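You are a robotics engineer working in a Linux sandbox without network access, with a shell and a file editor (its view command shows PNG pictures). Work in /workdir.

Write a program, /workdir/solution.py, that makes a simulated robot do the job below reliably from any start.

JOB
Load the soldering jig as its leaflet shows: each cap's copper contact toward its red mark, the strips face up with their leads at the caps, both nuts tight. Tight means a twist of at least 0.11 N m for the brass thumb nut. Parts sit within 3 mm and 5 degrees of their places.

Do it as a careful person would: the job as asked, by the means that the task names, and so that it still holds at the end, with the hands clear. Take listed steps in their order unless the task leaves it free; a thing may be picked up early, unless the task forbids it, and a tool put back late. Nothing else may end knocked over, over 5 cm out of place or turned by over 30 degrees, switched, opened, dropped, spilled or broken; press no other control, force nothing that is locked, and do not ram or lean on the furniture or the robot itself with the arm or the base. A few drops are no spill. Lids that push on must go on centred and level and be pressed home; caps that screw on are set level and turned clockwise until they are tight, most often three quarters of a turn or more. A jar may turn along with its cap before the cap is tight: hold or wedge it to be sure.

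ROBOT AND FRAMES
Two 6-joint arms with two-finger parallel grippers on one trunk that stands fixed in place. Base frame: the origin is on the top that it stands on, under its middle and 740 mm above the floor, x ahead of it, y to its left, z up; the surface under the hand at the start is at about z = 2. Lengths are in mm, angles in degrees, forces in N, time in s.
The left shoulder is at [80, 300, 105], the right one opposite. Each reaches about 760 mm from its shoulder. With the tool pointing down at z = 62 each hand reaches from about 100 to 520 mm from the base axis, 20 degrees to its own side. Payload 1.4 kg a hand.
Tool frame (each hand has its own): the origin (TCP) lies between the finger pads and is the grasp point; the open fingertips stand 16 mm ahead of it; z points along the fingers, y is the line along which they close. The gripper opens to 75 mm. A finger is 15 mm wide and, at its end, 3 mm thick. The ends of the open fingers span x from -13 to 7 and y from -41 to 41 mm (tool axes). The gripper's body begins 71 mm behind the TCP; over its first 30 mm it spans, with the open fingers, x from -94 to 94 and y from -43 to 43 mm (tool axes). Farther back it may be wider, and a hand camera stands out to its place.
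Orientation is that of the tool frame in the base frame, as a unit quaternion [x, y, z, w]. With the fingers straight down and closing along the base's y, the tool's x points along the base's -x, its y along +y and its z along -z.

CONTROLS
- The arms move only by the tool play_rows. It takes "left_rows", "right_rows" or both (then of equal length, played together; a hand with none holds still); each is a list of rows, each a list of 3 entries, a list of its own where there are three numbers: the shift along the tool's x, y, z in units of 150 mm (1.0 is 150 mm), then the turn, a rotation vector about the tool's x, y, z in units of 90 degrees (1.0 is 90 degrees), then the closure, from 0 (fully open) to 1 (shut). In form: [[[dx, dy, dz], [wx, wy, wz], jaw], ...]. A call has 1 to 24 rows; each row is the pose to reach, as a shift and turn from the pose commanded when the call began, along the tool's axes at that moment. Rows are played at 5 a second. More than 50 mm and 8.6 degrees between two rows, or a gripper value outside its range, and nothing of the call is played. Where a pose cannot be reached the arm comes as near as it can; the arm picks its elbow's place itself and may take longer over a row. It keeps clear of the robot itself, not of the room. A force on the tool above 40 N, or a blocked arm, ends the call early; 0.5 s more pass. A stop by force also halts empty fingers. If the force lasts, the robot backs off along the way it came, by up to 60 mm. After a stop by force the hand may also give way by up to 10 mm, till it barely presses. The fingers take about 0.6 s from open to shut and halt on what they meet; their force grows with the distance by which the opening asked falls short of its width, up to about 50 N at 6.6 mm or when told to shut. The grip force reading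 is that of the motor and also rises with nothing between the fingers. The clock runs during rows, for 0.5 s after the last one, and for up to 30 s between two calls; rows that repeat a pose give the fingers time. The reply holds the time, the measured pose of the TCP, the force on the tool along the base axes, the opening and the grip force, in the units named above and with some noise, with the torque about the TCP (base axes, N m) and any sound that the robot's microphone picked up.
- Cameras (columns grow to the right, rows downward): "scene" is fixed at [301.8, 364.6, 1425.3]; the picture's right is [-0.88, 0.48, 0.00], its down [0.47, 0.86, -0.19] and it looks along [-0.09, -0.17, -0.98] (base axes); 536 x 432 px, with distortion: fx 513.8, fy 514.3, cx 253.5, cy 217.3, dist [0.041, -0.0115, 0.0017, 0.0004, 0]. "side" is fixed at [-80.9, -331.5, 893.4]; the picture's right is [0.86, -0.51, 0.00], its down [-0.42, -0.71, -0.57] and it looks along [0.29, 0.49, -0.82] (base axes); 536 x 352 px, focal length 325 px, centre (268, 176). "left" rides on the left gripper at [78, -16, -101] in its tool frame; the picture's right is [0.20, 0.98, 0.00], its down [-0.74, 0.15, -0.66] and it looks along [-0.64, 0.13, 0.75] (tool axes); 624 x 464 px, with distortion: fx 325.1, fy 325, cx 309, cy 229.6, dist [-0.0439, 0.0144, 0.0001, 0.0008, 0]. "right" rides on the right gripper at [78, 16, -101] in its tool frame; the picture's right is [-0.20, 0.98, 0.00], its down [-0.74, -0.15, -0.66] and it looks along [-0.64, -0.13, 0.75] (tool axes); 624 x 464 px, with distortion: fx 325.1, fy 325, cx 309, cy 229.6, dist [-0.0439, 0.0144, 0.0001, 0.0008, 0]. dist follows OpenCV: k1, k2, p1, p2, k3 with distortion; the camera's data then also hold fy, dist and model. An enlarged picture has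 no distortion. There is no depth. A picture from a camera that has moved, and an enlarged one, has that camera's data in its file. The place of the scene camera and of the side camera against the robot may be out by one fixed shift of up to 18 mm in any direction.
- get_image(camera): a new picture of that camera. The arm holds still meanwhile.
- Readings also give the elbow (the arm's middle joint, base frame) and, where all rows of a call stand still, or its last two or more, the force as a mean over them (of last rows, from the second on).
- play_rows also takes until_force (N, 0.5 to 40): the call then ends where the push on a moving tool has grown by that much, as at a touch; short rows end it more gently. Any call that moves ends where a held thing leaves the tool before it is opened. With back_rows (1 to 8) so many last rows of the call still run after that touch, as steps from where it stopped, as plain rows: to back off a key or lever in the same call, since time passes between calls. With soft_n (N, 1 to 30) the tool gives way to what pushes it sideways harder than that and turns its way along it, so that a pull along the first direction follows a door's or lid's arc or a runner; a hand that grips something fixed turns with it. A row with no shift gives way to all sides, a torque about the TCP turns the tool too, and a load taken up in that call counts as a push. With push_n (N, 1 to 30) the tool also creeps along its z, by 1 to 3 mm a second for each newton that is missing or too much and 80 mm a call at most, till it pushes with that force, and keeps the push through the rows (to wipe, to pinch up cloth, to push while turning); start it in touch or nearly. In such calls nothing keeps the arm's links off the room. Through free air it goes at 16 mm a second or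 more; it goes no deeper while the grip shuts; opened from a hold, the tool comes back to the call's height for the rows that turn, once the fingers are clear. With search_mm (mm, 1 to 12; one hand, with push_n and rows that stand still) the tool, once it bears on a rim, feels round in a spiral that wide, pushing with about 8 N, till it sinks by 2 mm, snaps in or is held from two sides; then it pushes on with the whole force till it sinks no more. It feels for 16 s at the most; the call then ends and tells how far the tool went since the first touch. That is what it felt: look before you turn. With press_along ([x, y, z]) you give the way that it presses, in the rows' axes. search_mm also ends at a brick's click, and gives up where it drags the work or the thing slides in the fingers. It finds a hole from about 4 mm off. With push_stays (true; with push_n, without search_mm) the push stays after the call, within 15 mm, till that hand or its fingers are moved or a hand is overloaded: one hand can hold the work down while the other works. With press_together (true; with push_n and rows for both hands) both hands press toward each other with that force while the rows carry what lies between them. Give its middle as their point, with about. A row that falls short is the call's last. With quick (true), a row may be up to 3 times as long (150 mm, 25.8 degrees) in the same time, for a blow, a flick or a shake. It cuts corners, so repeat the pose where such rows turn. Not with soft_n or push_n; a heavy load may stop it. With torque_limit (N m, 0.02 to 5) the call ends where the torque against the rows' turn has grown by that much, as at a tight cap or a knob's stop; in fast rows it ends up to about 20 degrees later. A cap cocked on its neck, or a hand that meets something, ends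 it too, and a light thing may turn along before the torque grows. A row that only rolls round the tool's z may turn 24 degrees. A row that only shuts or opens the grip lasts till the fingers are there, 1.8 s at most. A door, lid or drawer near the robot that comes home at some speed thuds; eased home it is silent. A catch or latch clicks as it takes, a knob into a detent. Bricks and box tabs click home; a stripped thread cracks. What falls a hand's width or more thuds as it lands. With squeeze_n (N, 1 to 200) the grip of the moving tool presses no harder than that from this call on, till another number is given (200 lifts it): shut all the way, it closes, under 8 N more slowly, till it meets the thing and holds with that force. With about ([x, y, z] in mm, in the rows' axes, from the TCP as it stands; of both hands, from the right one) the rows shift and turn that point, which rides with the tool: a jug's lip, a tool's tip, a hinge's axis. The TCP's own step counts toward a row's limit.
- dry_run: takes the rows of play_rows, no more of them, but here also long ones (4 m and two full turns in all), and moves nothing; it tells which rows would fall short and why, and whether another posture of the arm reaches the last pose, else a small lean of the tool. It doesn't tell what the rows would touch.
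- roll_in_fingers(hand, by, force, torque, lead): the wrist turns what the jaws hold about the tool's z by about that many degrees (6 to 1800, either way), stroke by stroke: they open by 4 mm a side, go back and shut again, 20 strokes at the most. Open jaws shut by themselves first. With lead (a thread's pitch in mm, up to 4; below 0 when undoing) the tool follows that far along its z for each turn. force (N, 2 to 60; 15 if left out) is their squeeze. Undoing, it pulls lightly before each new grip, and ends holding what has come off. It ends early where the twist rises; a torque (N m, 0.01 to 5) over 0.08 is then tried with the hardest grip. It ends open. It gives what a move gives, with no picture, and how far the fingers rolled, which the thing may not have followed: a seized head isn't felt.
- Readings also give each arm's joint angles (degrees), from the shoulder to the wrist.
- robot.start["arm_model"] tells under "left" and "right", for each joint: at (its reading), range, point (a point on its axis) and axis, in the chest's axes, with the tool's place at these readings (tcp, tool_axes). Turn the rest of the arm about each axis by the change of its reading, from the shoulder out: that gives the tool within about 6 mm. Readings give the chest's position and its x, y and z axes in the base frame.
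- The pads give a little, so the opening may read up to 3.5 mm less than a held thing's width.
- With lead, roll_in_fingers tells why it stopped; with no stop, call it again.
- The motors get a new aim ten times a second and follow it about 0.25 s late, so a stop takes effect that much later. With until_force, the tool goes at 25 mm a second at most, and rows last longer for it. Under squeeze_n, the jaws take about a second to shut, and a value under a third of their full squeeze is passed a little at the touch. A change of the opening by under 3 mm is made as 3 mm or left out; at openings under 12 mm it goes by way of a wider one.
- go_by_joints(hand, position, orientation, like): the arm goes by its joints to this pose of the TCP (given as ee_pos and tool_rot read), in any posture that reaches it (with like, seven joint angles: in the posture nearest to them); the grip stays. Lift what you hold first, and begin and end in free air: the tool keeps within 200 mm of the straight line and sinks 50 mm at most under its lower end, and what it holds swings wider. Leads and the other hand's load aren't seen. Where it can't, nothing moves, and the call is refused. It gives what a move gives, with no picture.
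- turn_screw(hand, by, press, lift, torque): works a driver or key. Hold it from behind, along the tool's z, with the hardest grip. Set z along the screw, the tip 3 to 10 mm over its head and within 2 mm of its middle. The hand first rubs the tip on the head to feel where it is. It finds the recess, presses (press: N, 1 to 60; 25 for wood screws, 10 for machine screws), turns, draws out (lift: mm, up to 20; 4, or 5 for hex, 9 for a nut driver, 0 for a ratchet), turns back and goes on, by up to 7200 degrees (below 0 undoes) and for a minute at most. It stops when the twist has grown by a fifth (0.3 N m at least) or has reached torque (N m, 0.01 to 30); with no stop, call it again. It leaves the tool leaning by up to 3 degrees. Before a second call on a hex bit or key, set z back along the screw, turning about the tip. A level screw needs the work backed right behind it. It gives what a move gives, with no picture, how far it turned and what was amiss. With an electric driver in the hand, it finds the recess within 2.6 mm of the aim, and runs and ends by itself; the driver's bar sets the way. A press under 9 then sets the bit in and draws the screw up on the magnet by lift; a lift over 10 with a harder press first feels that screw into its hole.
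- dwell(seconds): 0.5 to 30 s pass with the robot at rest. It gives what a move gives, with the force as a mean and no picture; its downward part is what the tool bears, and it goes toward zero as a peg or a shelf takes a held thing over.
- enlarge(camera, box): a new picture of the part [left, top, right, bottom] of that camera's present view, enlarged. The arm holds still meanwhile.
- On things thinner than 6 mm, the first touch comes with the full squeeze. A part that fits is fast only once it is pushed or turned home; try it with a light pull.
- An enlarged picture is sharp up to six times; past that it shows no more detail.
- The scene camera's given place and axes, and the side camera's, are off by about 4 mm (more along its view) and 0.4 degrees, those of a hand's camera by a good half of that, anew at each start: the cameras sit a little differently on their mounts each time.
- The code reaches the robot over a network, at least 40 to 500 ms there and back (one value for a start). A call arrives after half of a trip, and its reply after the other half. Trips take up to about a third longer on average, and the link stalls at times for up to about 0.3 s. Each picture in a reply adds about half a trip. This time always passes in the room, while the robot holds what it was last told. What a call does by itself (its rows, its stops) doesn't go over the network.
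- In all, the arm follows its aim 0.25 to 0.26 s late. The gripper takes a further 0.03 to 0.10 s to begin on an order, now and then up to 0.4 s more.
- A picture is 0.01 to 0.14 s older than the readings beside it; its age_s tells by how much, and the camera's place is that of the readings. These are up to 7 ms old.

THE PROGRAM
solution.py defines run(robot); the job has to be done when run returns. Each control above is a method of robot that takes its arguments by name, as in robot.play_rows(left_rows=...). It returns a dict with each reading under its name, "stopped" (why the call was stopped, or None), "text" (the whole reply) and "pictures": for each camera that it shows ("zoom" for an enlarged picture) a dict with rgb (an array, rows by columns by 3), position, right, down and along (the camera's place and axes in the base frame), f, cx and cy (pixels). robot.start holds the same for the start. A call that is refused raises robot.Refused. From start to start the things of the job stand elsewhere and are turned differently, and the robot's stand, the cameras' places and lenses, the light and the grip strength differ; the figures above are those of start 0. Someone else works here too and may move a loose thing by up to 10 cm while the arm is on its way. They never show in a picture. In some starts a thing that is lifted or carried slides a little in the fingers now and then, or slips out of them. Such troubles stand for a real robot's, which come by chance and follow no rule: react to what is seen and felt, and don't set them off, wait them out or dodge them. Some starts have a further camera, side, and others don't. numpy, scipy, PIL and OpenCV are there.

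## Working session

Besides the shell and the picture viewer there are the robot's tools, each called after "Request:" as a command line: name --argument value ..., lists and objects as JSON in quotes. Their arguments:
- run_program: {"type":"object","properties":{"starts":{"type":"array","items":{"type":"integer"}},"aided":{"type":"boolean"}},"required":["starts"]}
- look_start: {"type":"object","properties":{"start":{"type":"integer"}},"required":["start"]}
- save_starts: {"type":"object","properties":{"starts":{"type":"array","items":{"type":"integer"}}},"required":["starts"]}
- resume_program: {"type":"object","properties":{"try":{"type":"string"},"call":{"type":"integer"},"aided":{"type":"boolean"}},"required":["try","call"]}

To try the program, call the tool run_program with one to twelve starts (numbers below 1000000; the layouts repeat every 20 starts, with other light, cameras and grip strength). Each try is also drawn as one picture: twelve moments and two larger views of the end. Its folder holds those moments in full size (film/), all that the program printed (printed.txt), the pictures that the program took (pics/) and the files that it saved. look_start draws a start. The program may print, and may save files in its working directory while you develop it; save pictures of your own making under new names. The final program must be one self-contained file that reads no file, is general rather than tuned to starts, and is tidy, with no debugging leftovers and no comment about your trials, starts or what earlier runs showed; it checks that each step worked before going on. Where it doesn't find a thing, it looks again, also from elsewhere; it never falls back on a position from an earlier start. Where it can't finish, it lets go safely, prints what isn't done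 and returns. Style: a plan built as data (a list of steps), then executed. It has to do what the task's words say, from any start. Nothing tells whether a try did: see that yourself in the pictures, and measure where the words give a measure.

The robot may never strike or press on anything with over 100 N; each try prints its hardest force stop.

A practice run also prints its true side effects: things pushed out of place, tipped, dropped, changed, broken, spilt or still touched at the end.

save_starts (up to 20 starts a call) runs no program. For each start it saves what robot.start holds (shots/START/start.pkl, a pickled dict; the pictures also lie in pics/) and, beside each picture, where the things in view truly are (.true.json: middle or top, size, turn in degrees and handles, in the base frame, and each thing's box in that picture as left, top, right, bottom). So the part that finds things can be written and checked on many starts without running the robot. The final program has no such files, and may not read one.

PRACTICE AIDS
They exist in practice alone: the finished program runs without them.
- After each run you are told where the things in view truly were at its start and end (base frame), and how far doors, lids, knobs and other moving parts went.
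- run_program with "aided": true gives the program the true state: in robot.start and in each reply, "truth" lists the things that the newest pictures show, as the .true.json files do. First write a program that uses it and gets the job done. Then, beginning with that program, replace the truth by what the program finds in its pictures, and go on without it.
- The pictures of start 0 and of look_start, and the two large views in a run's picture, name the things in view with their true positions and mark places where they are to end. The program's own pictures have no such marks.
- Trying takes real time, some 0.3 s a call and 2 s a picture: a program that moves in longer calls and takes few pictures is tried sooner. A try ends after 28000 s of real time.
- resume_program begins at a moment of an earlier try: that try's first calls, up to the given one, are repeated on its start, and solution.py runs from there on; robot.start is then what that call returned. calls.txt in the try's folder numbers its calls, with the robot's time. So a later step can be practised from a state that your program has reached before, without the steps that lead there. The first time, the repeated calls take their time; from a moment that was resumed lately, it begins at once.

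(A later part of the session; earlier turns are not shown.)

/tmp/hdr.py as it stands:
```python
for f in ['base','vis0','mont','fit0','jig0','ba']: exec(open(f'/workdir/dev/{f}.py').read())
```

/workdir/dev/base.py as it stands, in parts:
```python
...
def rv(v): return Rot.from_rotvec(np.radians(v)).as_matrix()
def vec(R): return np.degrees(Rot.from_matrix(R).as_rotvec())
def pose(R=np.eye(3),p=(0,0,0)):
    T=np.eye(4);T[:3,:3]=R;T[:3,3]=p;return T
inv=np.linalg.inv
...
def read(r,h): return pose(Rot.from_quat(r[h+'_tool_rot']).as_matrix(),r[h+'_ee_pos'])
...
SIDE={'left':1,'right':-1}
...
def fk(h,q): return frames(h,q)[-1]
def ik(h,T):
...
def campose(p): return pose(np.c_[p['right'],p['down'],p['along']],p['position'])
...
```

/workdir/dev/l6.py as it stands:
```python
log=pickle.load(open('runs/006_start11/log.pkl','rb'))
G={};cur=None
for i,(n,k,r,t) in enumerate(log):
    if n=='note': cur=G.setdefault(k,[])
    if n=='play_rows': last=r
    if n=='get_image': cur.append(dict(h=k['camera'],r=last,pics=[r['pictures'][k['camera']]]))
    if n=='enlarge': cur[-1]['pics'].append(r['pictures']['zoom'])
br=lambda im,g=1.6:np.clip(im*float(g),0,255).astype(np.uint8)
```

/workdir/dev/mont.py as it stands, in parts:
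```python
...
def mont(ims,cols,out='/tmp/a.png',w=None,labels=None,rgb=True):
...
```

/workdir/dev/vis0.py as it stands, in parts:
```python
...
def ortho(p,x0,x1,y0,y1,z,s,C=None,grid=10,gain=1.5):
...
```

View /tmp/a.png

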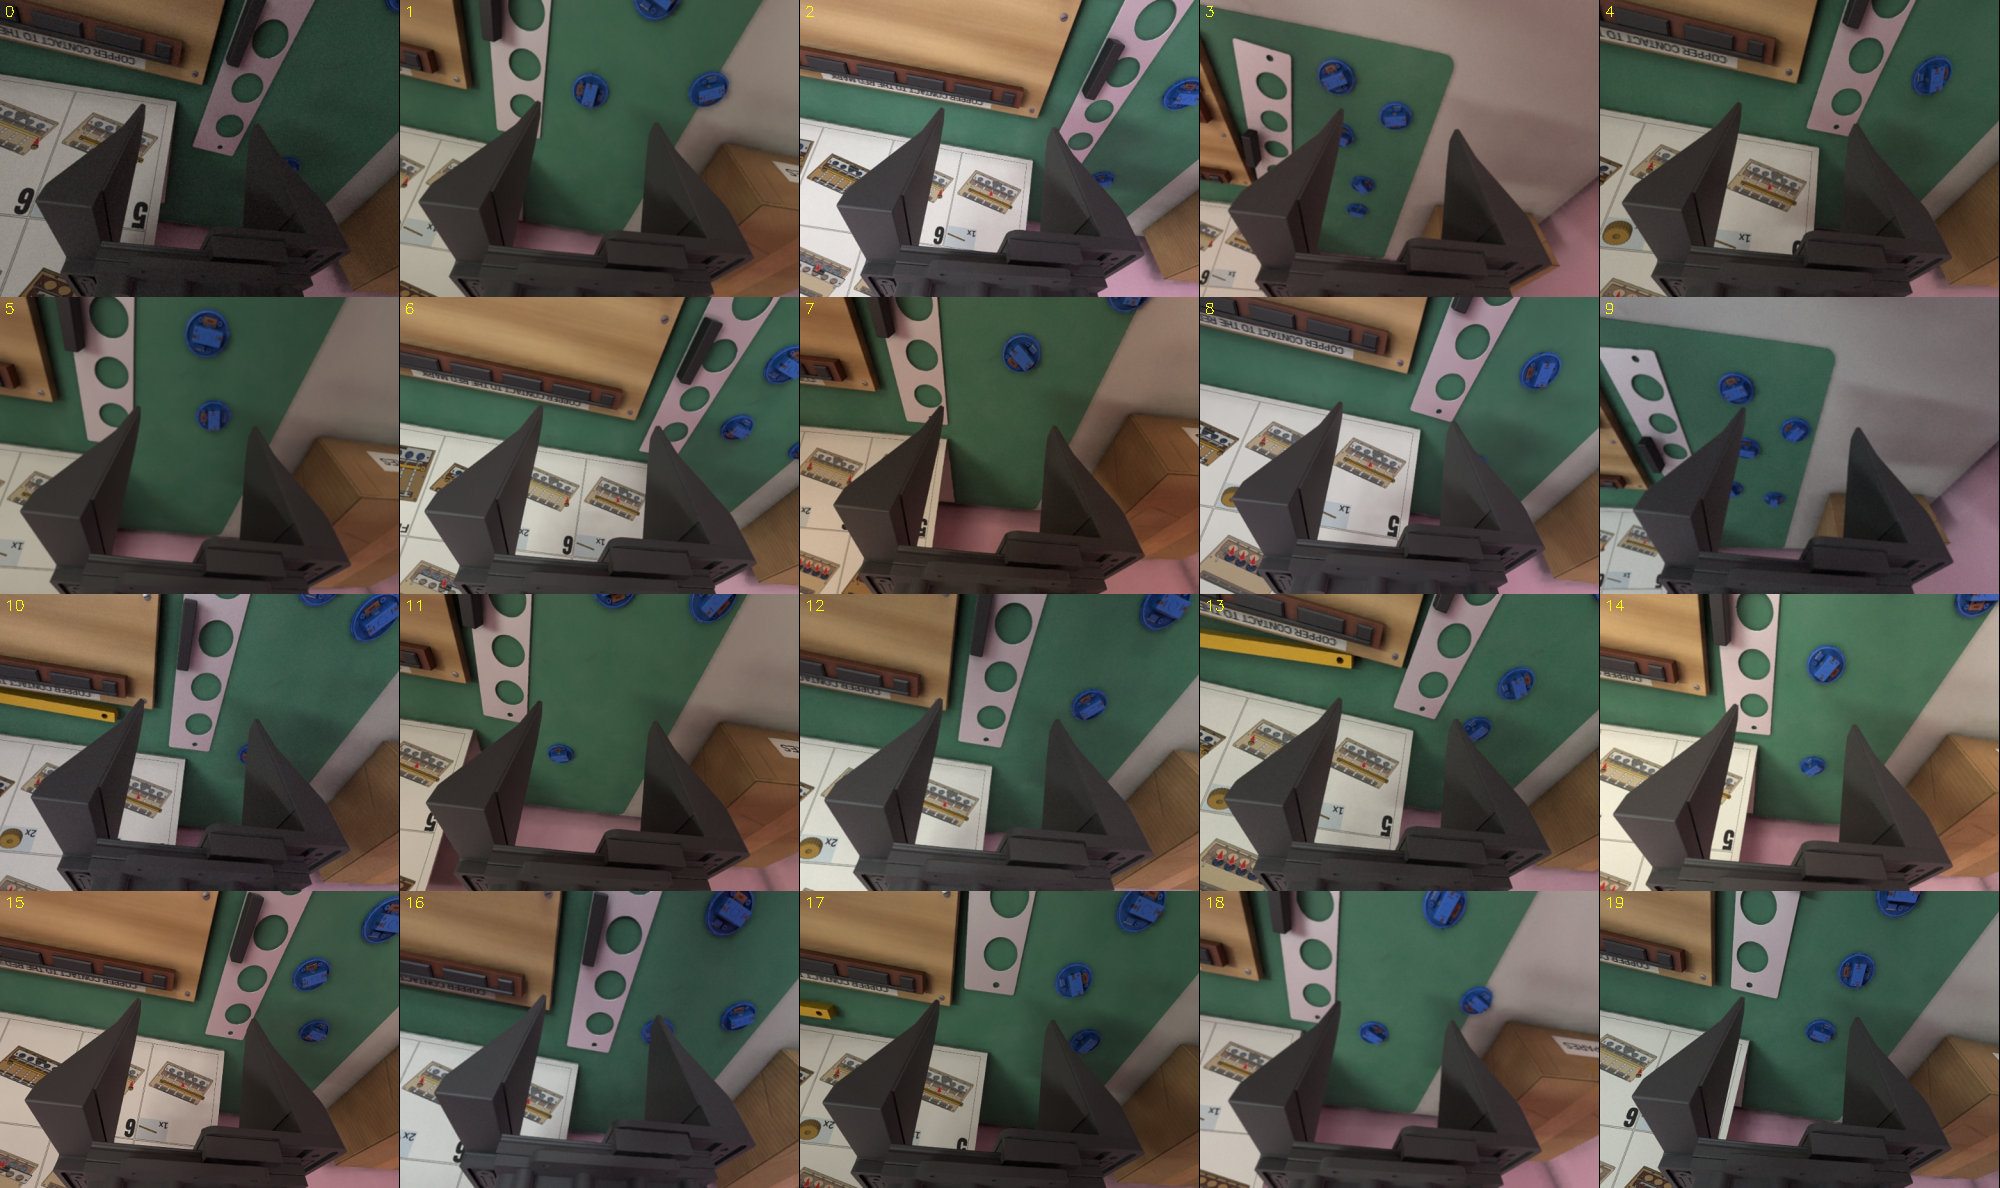

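View /tmp/b.png

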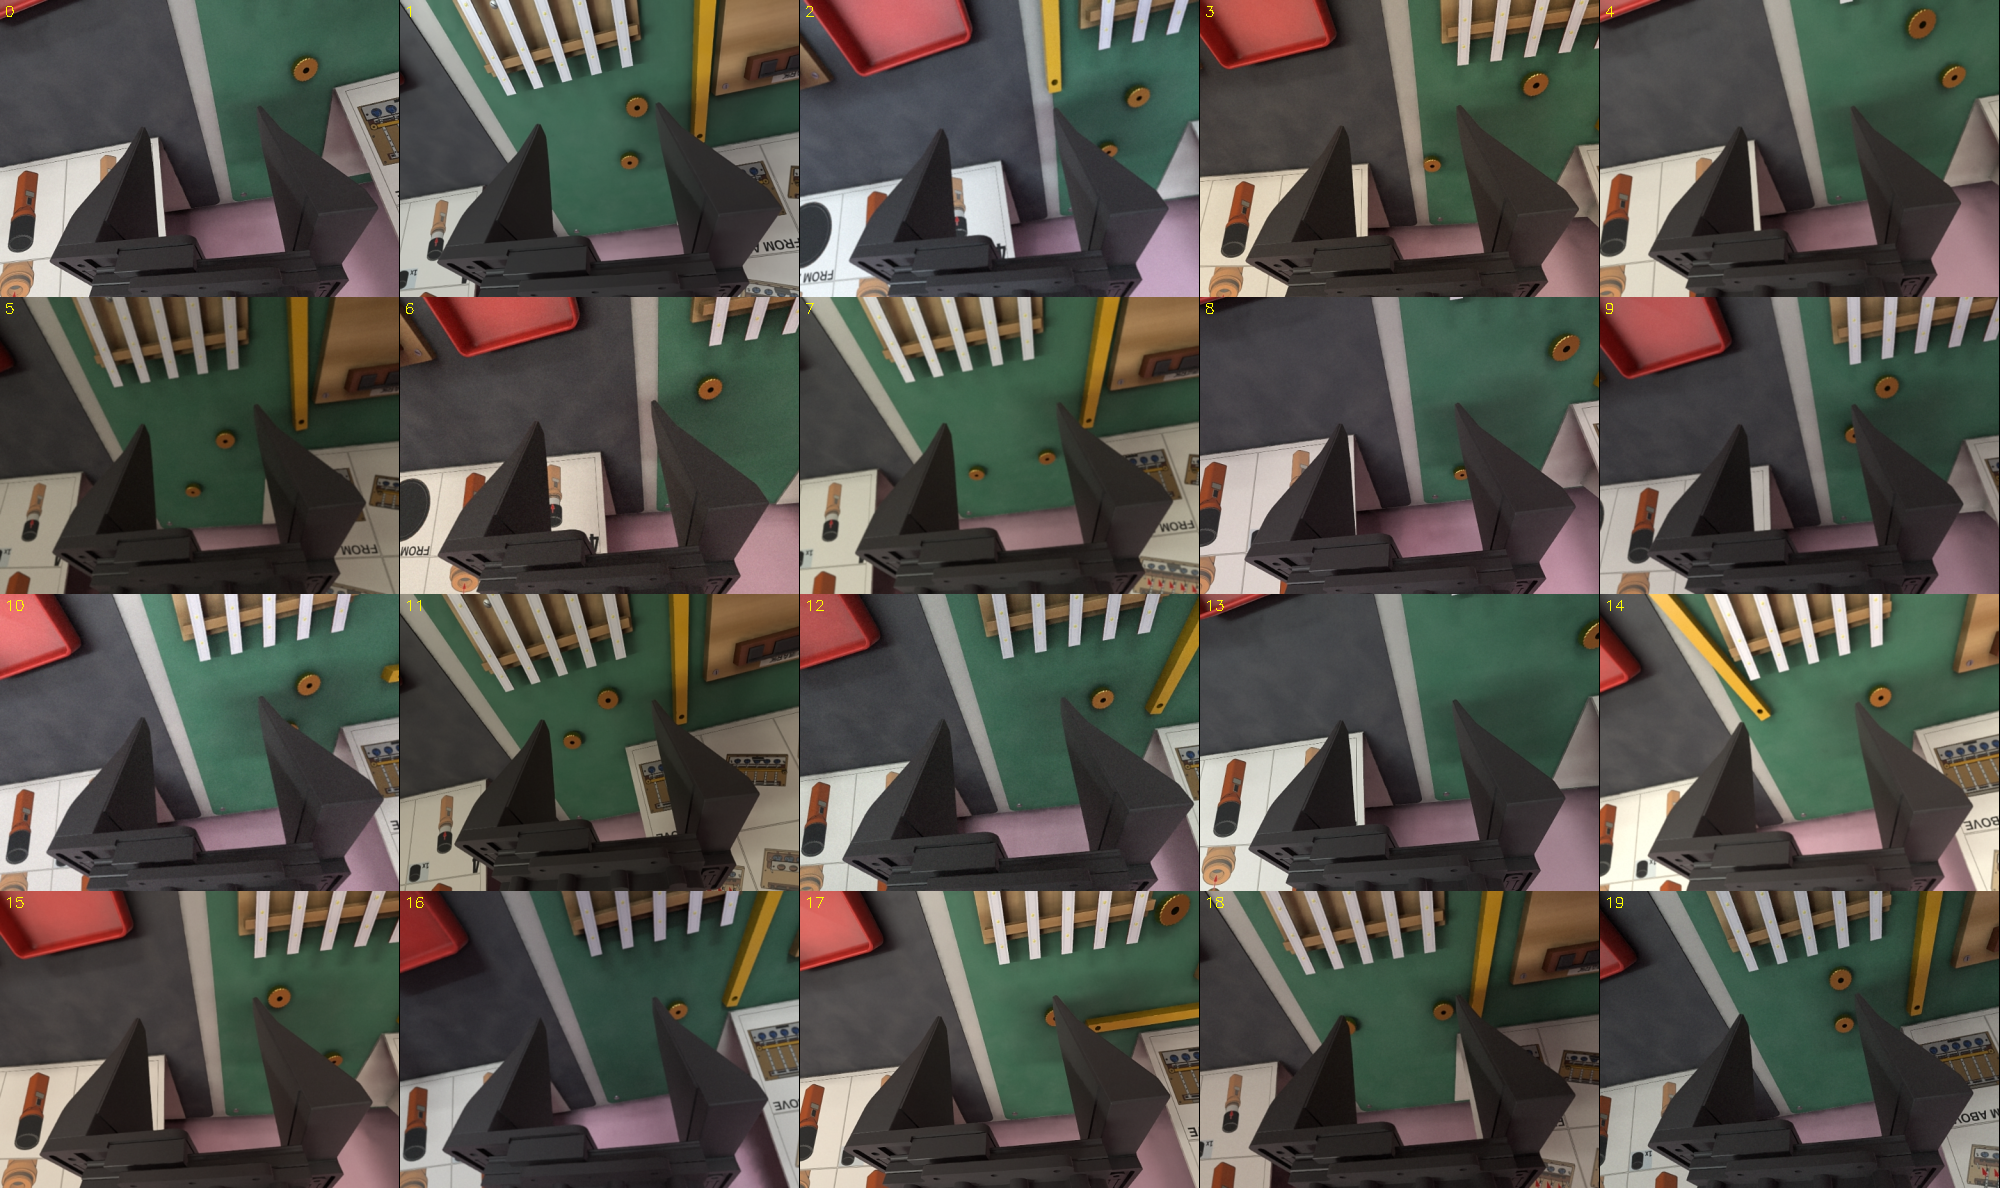

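View /tmp/c.png

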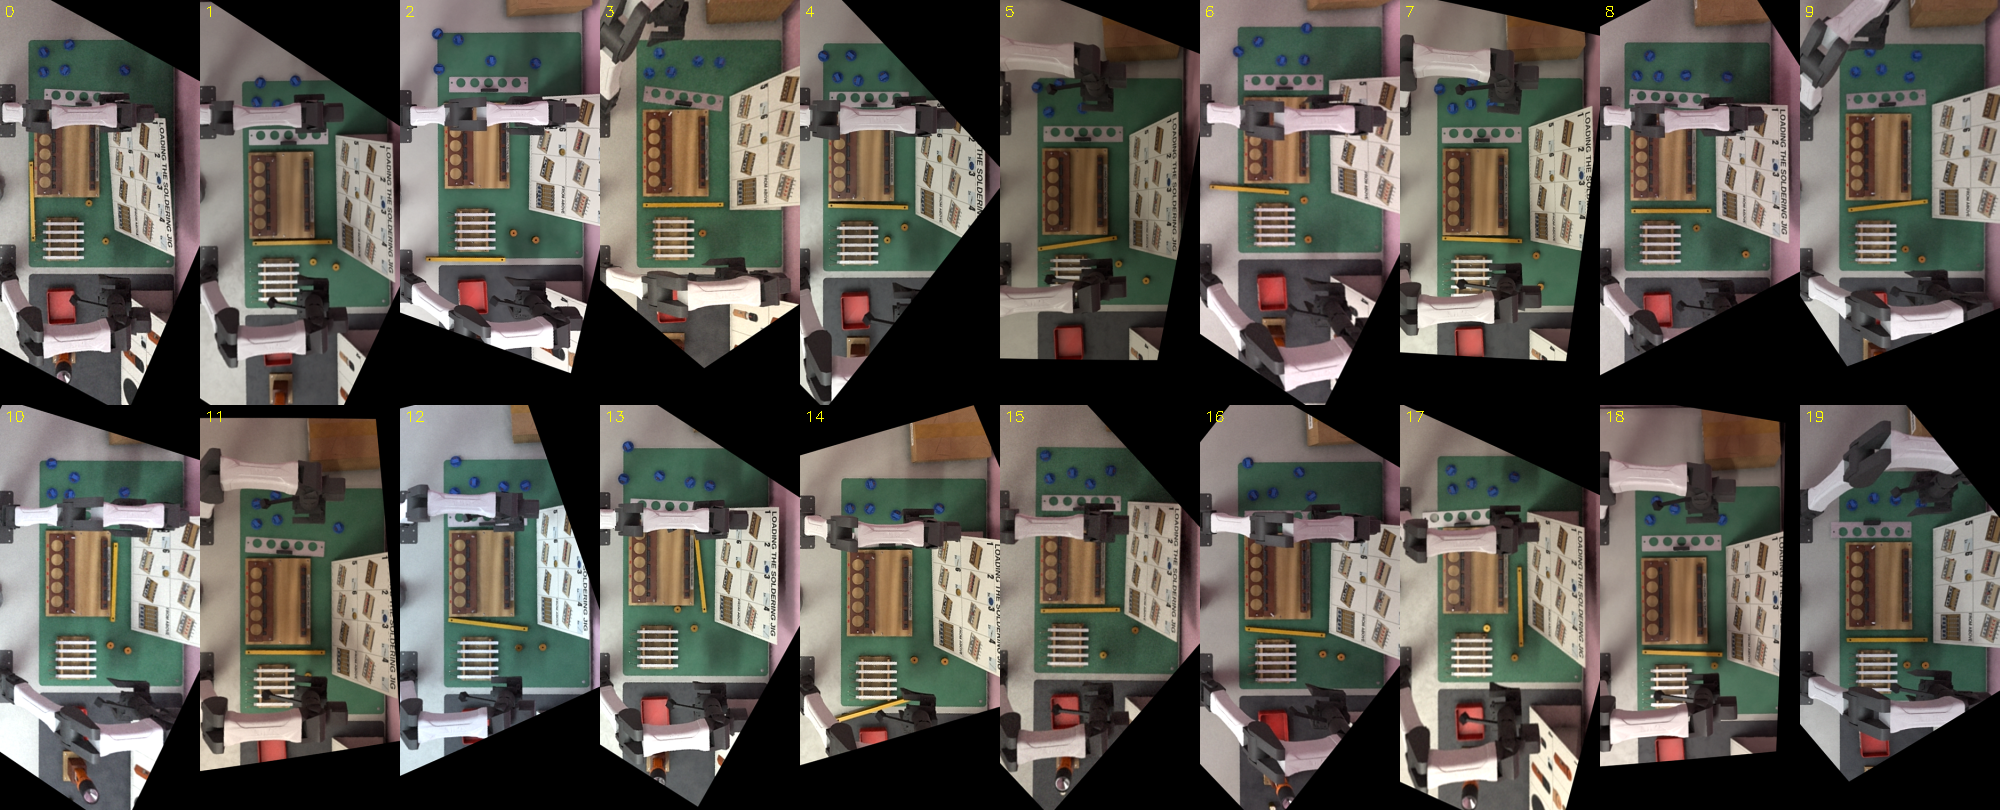

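```bash
cd /workdir; cat /tmp/k3.py; ls /tmp/*.pkl; cat dev/e2.py; python3 -c "
import pickle
D=pickle.load(open('/tmp/D.pkl','rb')); print(type(D),len(D)); print(D[0] if isinstance(D,list) else D.keys())"
```

```text
for f in 'base vis0 fit0'.split(): exec(open(f'dev/{f}.py').read())
from scipy.optimize import least_squares
D=pickle.load(open('/tmp/D.pkl','rb'))
AX=[2,1,1,1,2,0]
def grav(h,q):
    F=frames(h,q); ms=[(1,1.4,[0,0,132]),(2,1.0,[122,0,50]),(3,.45,[60,0,0]),(4,.4,[35,0,0]),(5,.7,[75,0,0]),(6,.1,[78,-16*SIDE[h],-101])]
    return np.array([sum(np.cross(apply(F[k],c)-F[j][:3,3],[0,0,-9.81*m])@F[j][:3,AX[j]] for k,m,c in ms if k>=j)/1000 for j in range(6)])
for h in SIDE:
  S=[d for d in D if d['h']==h]
  for i,d in enumerate(S): d['g']=grav(h,d['q']); d['s']=np.sign(d['q']-S[i-1]['q']) if i else np.zeros(6)
  for mode in range(5):
    def res(x,show=False):
        J=pose(rv(x[3:6]),np.array([260,-5,0])+x[:3]); out=[]
        for d in S:
            dq=x[6:12]+(x[18:24]*d['g'] if mode>0 else 0)+(x[24:30]*d['s'] if mode in(2,4) else 0)+(x[30:36]*np.tanh(d['g']/.05) if mode>2 else 0)
            X=inv(d['R'])@d['C']
            M=fk(h,d['q']+dq)@pose(rv(x[15:18]),x[12:15]); Tt=J@inv(d['T'])@d['R']
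            out.append(np.r_[M[:3,3]-Tt[:3,3],vec(M[:3,:3]@Tt[:3,:3].T)*3])
        if show: return np.array(out)/[1,1,1,3,3,3]
        return np.r_[np.ravel(out),x*np.r_[[.01]*2,1,10,10,.1,[.05]*6,[.1]*3,[.3]*3,[.05]*18]]
    x=least_squares(res,np.zeros(36)).x; r=res(x,1)
    print(h,mode,'rms',r.std(0)); print('   J',x[:6],'off',x[6:12],'cam',x[12:18]);print('   flex',x[18:24],'lash',x[24:30],'gl',x[30:36])
/tmp/D.pkl
/tmp/V.pkl
/tmp/looks.pkl
/tmp/looks2.pkl
def run(robot):
    R=Rec(robot); rng=np.random.default_rng(1)
    try:
      for h in SIDE:
        A=Arm(R,h); home=A.cmd.copy(); X=inv(read(robot.start,h))@campose(robot.start['pictures'][h]); print(X)
        n=0
        while n<24:
            T=tool([rng.uniform(220,380),rng.uniform(-170,170),rng.uniform(75,150)],rng.uniform(-130,130),rng.uniform(-25,40),rng.uniform(-25,25))
            if margin(h,T)<3: continue
            C=T@X; hit=C[:3,3]-C[:3,2]*C[2,3]/C[2,2]
            if C[2,2]>-.55 or not(270<hit[0]<400 and abs(hit[1])<110): continue
            P=jpath(h,A.cmd,T)
            if min(p[2,3] for p in P)<65 or max((p@[-94,0,-71,1])[0] for p in P)>480: continue
            A.travel(T,5); R.get_image(camera=h); n+=1
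            for box in ([0,0,312,232],[312,0,624,232],[156,116,468,348]): 
                if n%2==0: R.enlarge(camera=h,box=box)
        A.travel(home)
    finally: R.save()
<class 'list'> 48
{'h': 'left', 'C': array([[  0.6702,   0.2296,   0.7058, 132.9   ],
       [  0.6605,  -0.6182,  -0.4262, 204.2   ],
       [  0.3385,   0.7518,  -0.5659, 184.4   ],
       [  0.    ,   0.    ,   0.    ,   1.    ]]), 'T': array([[ 9.99753232e-01, -1.76838276e-02,  1.34445661e-02,
         2.61572296e+02],
       [ 1.77352959e-02,  9.99835802e-01, -3.71863299e-03,
        -7.56164248e+00],
       [-1.33765988e-02,  3.95615871e-03,  9.99902703e-01,
        -7.15544649e-01],
       [ 0.00000000e+00,  0.00000000e+00,  0.00000000e+00,
         1.00000000e+00]]), 'X': array([[ 2.02459122e-01, -7.38020237e-01, -6.43884356e-01,
         7.76008433e+01],
       [ 9.79263189e-01,  1.52011437e-01,  1.33732689e-01,
        -1.70326522e+01],
       [-8.72089244e-04, -6.57575565e-01,  7.53510607e-01,
        -1.00288673e+02],
       [ 0.00000000e+00,  0.00000000e+00,  0.00000000e+00,
         1.00000000e+00]]), 'R': array([[-4.88129236e-01,  7.85556028e-01,  3.80304584e-01,
         2.21200000e+02],
       [ 8.64369702e-01,  4.95437245e-01,  8.60636675e-02,
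         1.53900000e+02],
       [-1.20809223e-01,  3.70733952e-01, -9.20848233e-01,
         1.07700000e+02],
       [ 0.00000000e+00,  0.00000000e+00,  0.00000000e+00,
         1.00000000e+00]]), 'q': array([-58.95855478, -10.7285387 , 120.14940005,  63.00965644,
        21.72932777,   1.69595346])}
```

```bash
cd /workdir; cat > dev/cal0.py <<'E'
from scipy.optimize import least_squares
def sag(q):
    a,b,c=np.radians([q[1],q[1]+q[2],q[1]+q[2]+q[3]])
    wrist=np.sin(c)*np.cos(np.radians(q[4]))*.22; fore=wrist+.55*np.sin(b-.2)
    return np.array([0,fore+.8*np.sin(a),fore,wrist,-.12*np.cos(c)*np.sin(np.radians(q[4])),0])
SD=np.r_[[12,12,6],[.3,.3],[2.]*6,[.5,1,3,3],[4,4,4],[.4]*3]
def true(h,q,x):
    dq=x[5:11]+np.r_[0,x[11:15],0]*sag(q)
    b=np.array([60,300*SIDE[h],105]); B=pose(rv([x[3],x[4],0]),b+x[:3]-rv([x[3],x[4],0])@b)
    return B@fk(h,q+dq)@pose(rv(x[18:21]),x[15:18])
def calib(h,S):
    def res(x,show=False):
        out=[]
        for q,Tt in S:
            M=true(h,q,x); out.append(np.r_[M[:3,3]-Tt[:3,3],vec(M[:3,:3]@Tt[:3,:3].T)])
        return np.array(out) if show else np.r_[np.ravel(np.array(out)/[.7,.7,.7,.17,.17,.17]),x/SD]
    x=least_squares(res,np.zeros(len(SD))).x
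    return x,res(x,1)
E
cat > /tmp/m1.py <<'E'
exec(open('/tmp/hdr.py').read()); exec(open('dev/l6.py').read()); exec(open('dev/cal0.py').read())
D=pickle.load(open('/tmp/D.pkl','rb')); J=pose(p=[260,0,0]); CAL={}
for h in SIDE:
    S=[(ik(h,d['R']),J@inv(d['T'])@d['R']) for d in D if d['h']==h]
    x,r=calib(h,S); CAL[h]=x; print(h,x,r.std(0))
    for n in (3,4,6,8):
        x,_=calib(h,S[:n]); e=np.array([np.r_[true(h,q,x)[:3,3]-T[:3,3],vec(true(h,q,x)[:3,:3]@T[:3,:3].T)] for q,T in S[n:]]); print(n,np.sqrt((e**2).mean(0)))
for k in ('cap','plate','nut','bar','strip'):
    for L in G[k]:
        h=L['h']; R=read(L['r'],h); F=true(h,ik(h,R),CAL[h])@inv(R)
        for p in L['pics']:
            C=F@campose(p); p['position']=C[:3,3]; p['right'],p['down'],p['along']=C[:3,:3].T
pickle.dump((G,CAL),open('/tmp/G.pkl','wb'))
mont([ortho(L['pics'][1],226,286,250,310,z,8,grid=5) for z in (4,15) for L in G['cap']],6,w=330)
E
python3 /tmp/m1.py
```

```text
left [-0.92  9.91  0.48  0.41 -0.82  0.22  0.07  0.48 -1.68 -0.23  1.07  0.2   0.31  4.3  -1.9   0.78 -0.3  -1.01  0.08 -0.32  0.05] [0.62 0.46 0.37 0.11 0.13 0.14]
3 [1.21 0.99 1.12 0.29 0.17 0.22]
4 [1.49 0.76 0.92 0.28 0.14 0.15]
6 [0.83 0.83 0.84 0.16 0.19 0.17]
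8 [0.87 0.82 0.8  0.12 0.18 0.14]
right [ 8.86  6.31 -1.09 -0.58 -0.72 -0.76 -0.29  0.38 -0.01  2.72  1.99  0.44  0.93  5.03 -2.08  2.95  1.03 -6.21 -0.15  0.02  0.07] [0.54 0.52 0.41 0.1  0.14 0.12]
3 [1.28 1.09 0.87 0.18 0.22 0.22]
4 [1.3  1.06 0.92 0.17 0.24 0.18]
6 [1.32 0.84 0.82 0.12 0.21 0.13]
8 [1.06 0.83 0.54 0.13 0.19 0.13]
```

View /tmp/a.png

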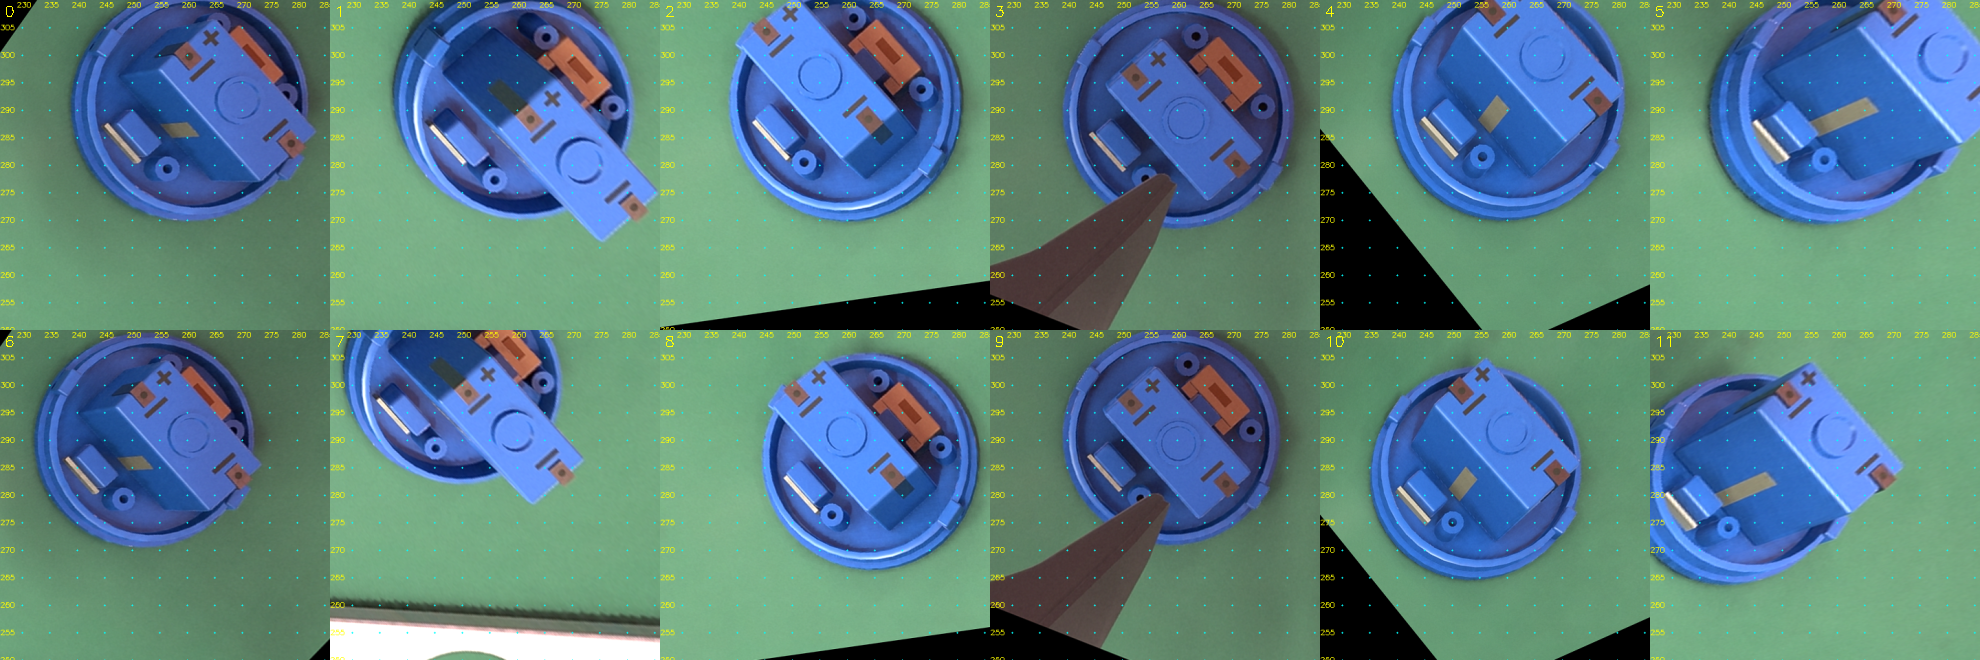

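```bash
cd /workdir; cat > /tmp/m2.py <<'E'
exec(open('/tmp/hdr.py').read())
G,CAL=pickle.load(open('/tmp/G.pkl','rb'))
def local(p,T,*a,**k): return ortho(p,*a,C=inv(T)@campose(p),**k)
ims=[local(G['cap'][i]['pics'][1],pose(rv([0,0,42]),[259.8,289.8,2]),-25,25,-25,25,z,12,grid=5) for i,z in ((3,3),(3,13),(2,4),(4,13),(1,4),(4,5))]
mont(ims,3)
T=pose(rv([0,0,-4]),[366,203,2])
ims=[local(G['plate'][i]['pics'][0],T,-160,160,-40,40,2,5,gain=1.2) for i in (2,3,0)]+[local(G['plate'][i]['pics'][1],T,-160,160,-40,40,21,5,gain=1.2) for i in (2,3)]
mont(ims,1,'/tmp/b.png')
E
python3 /tmp/m2.py
```

```text
(no output)
```

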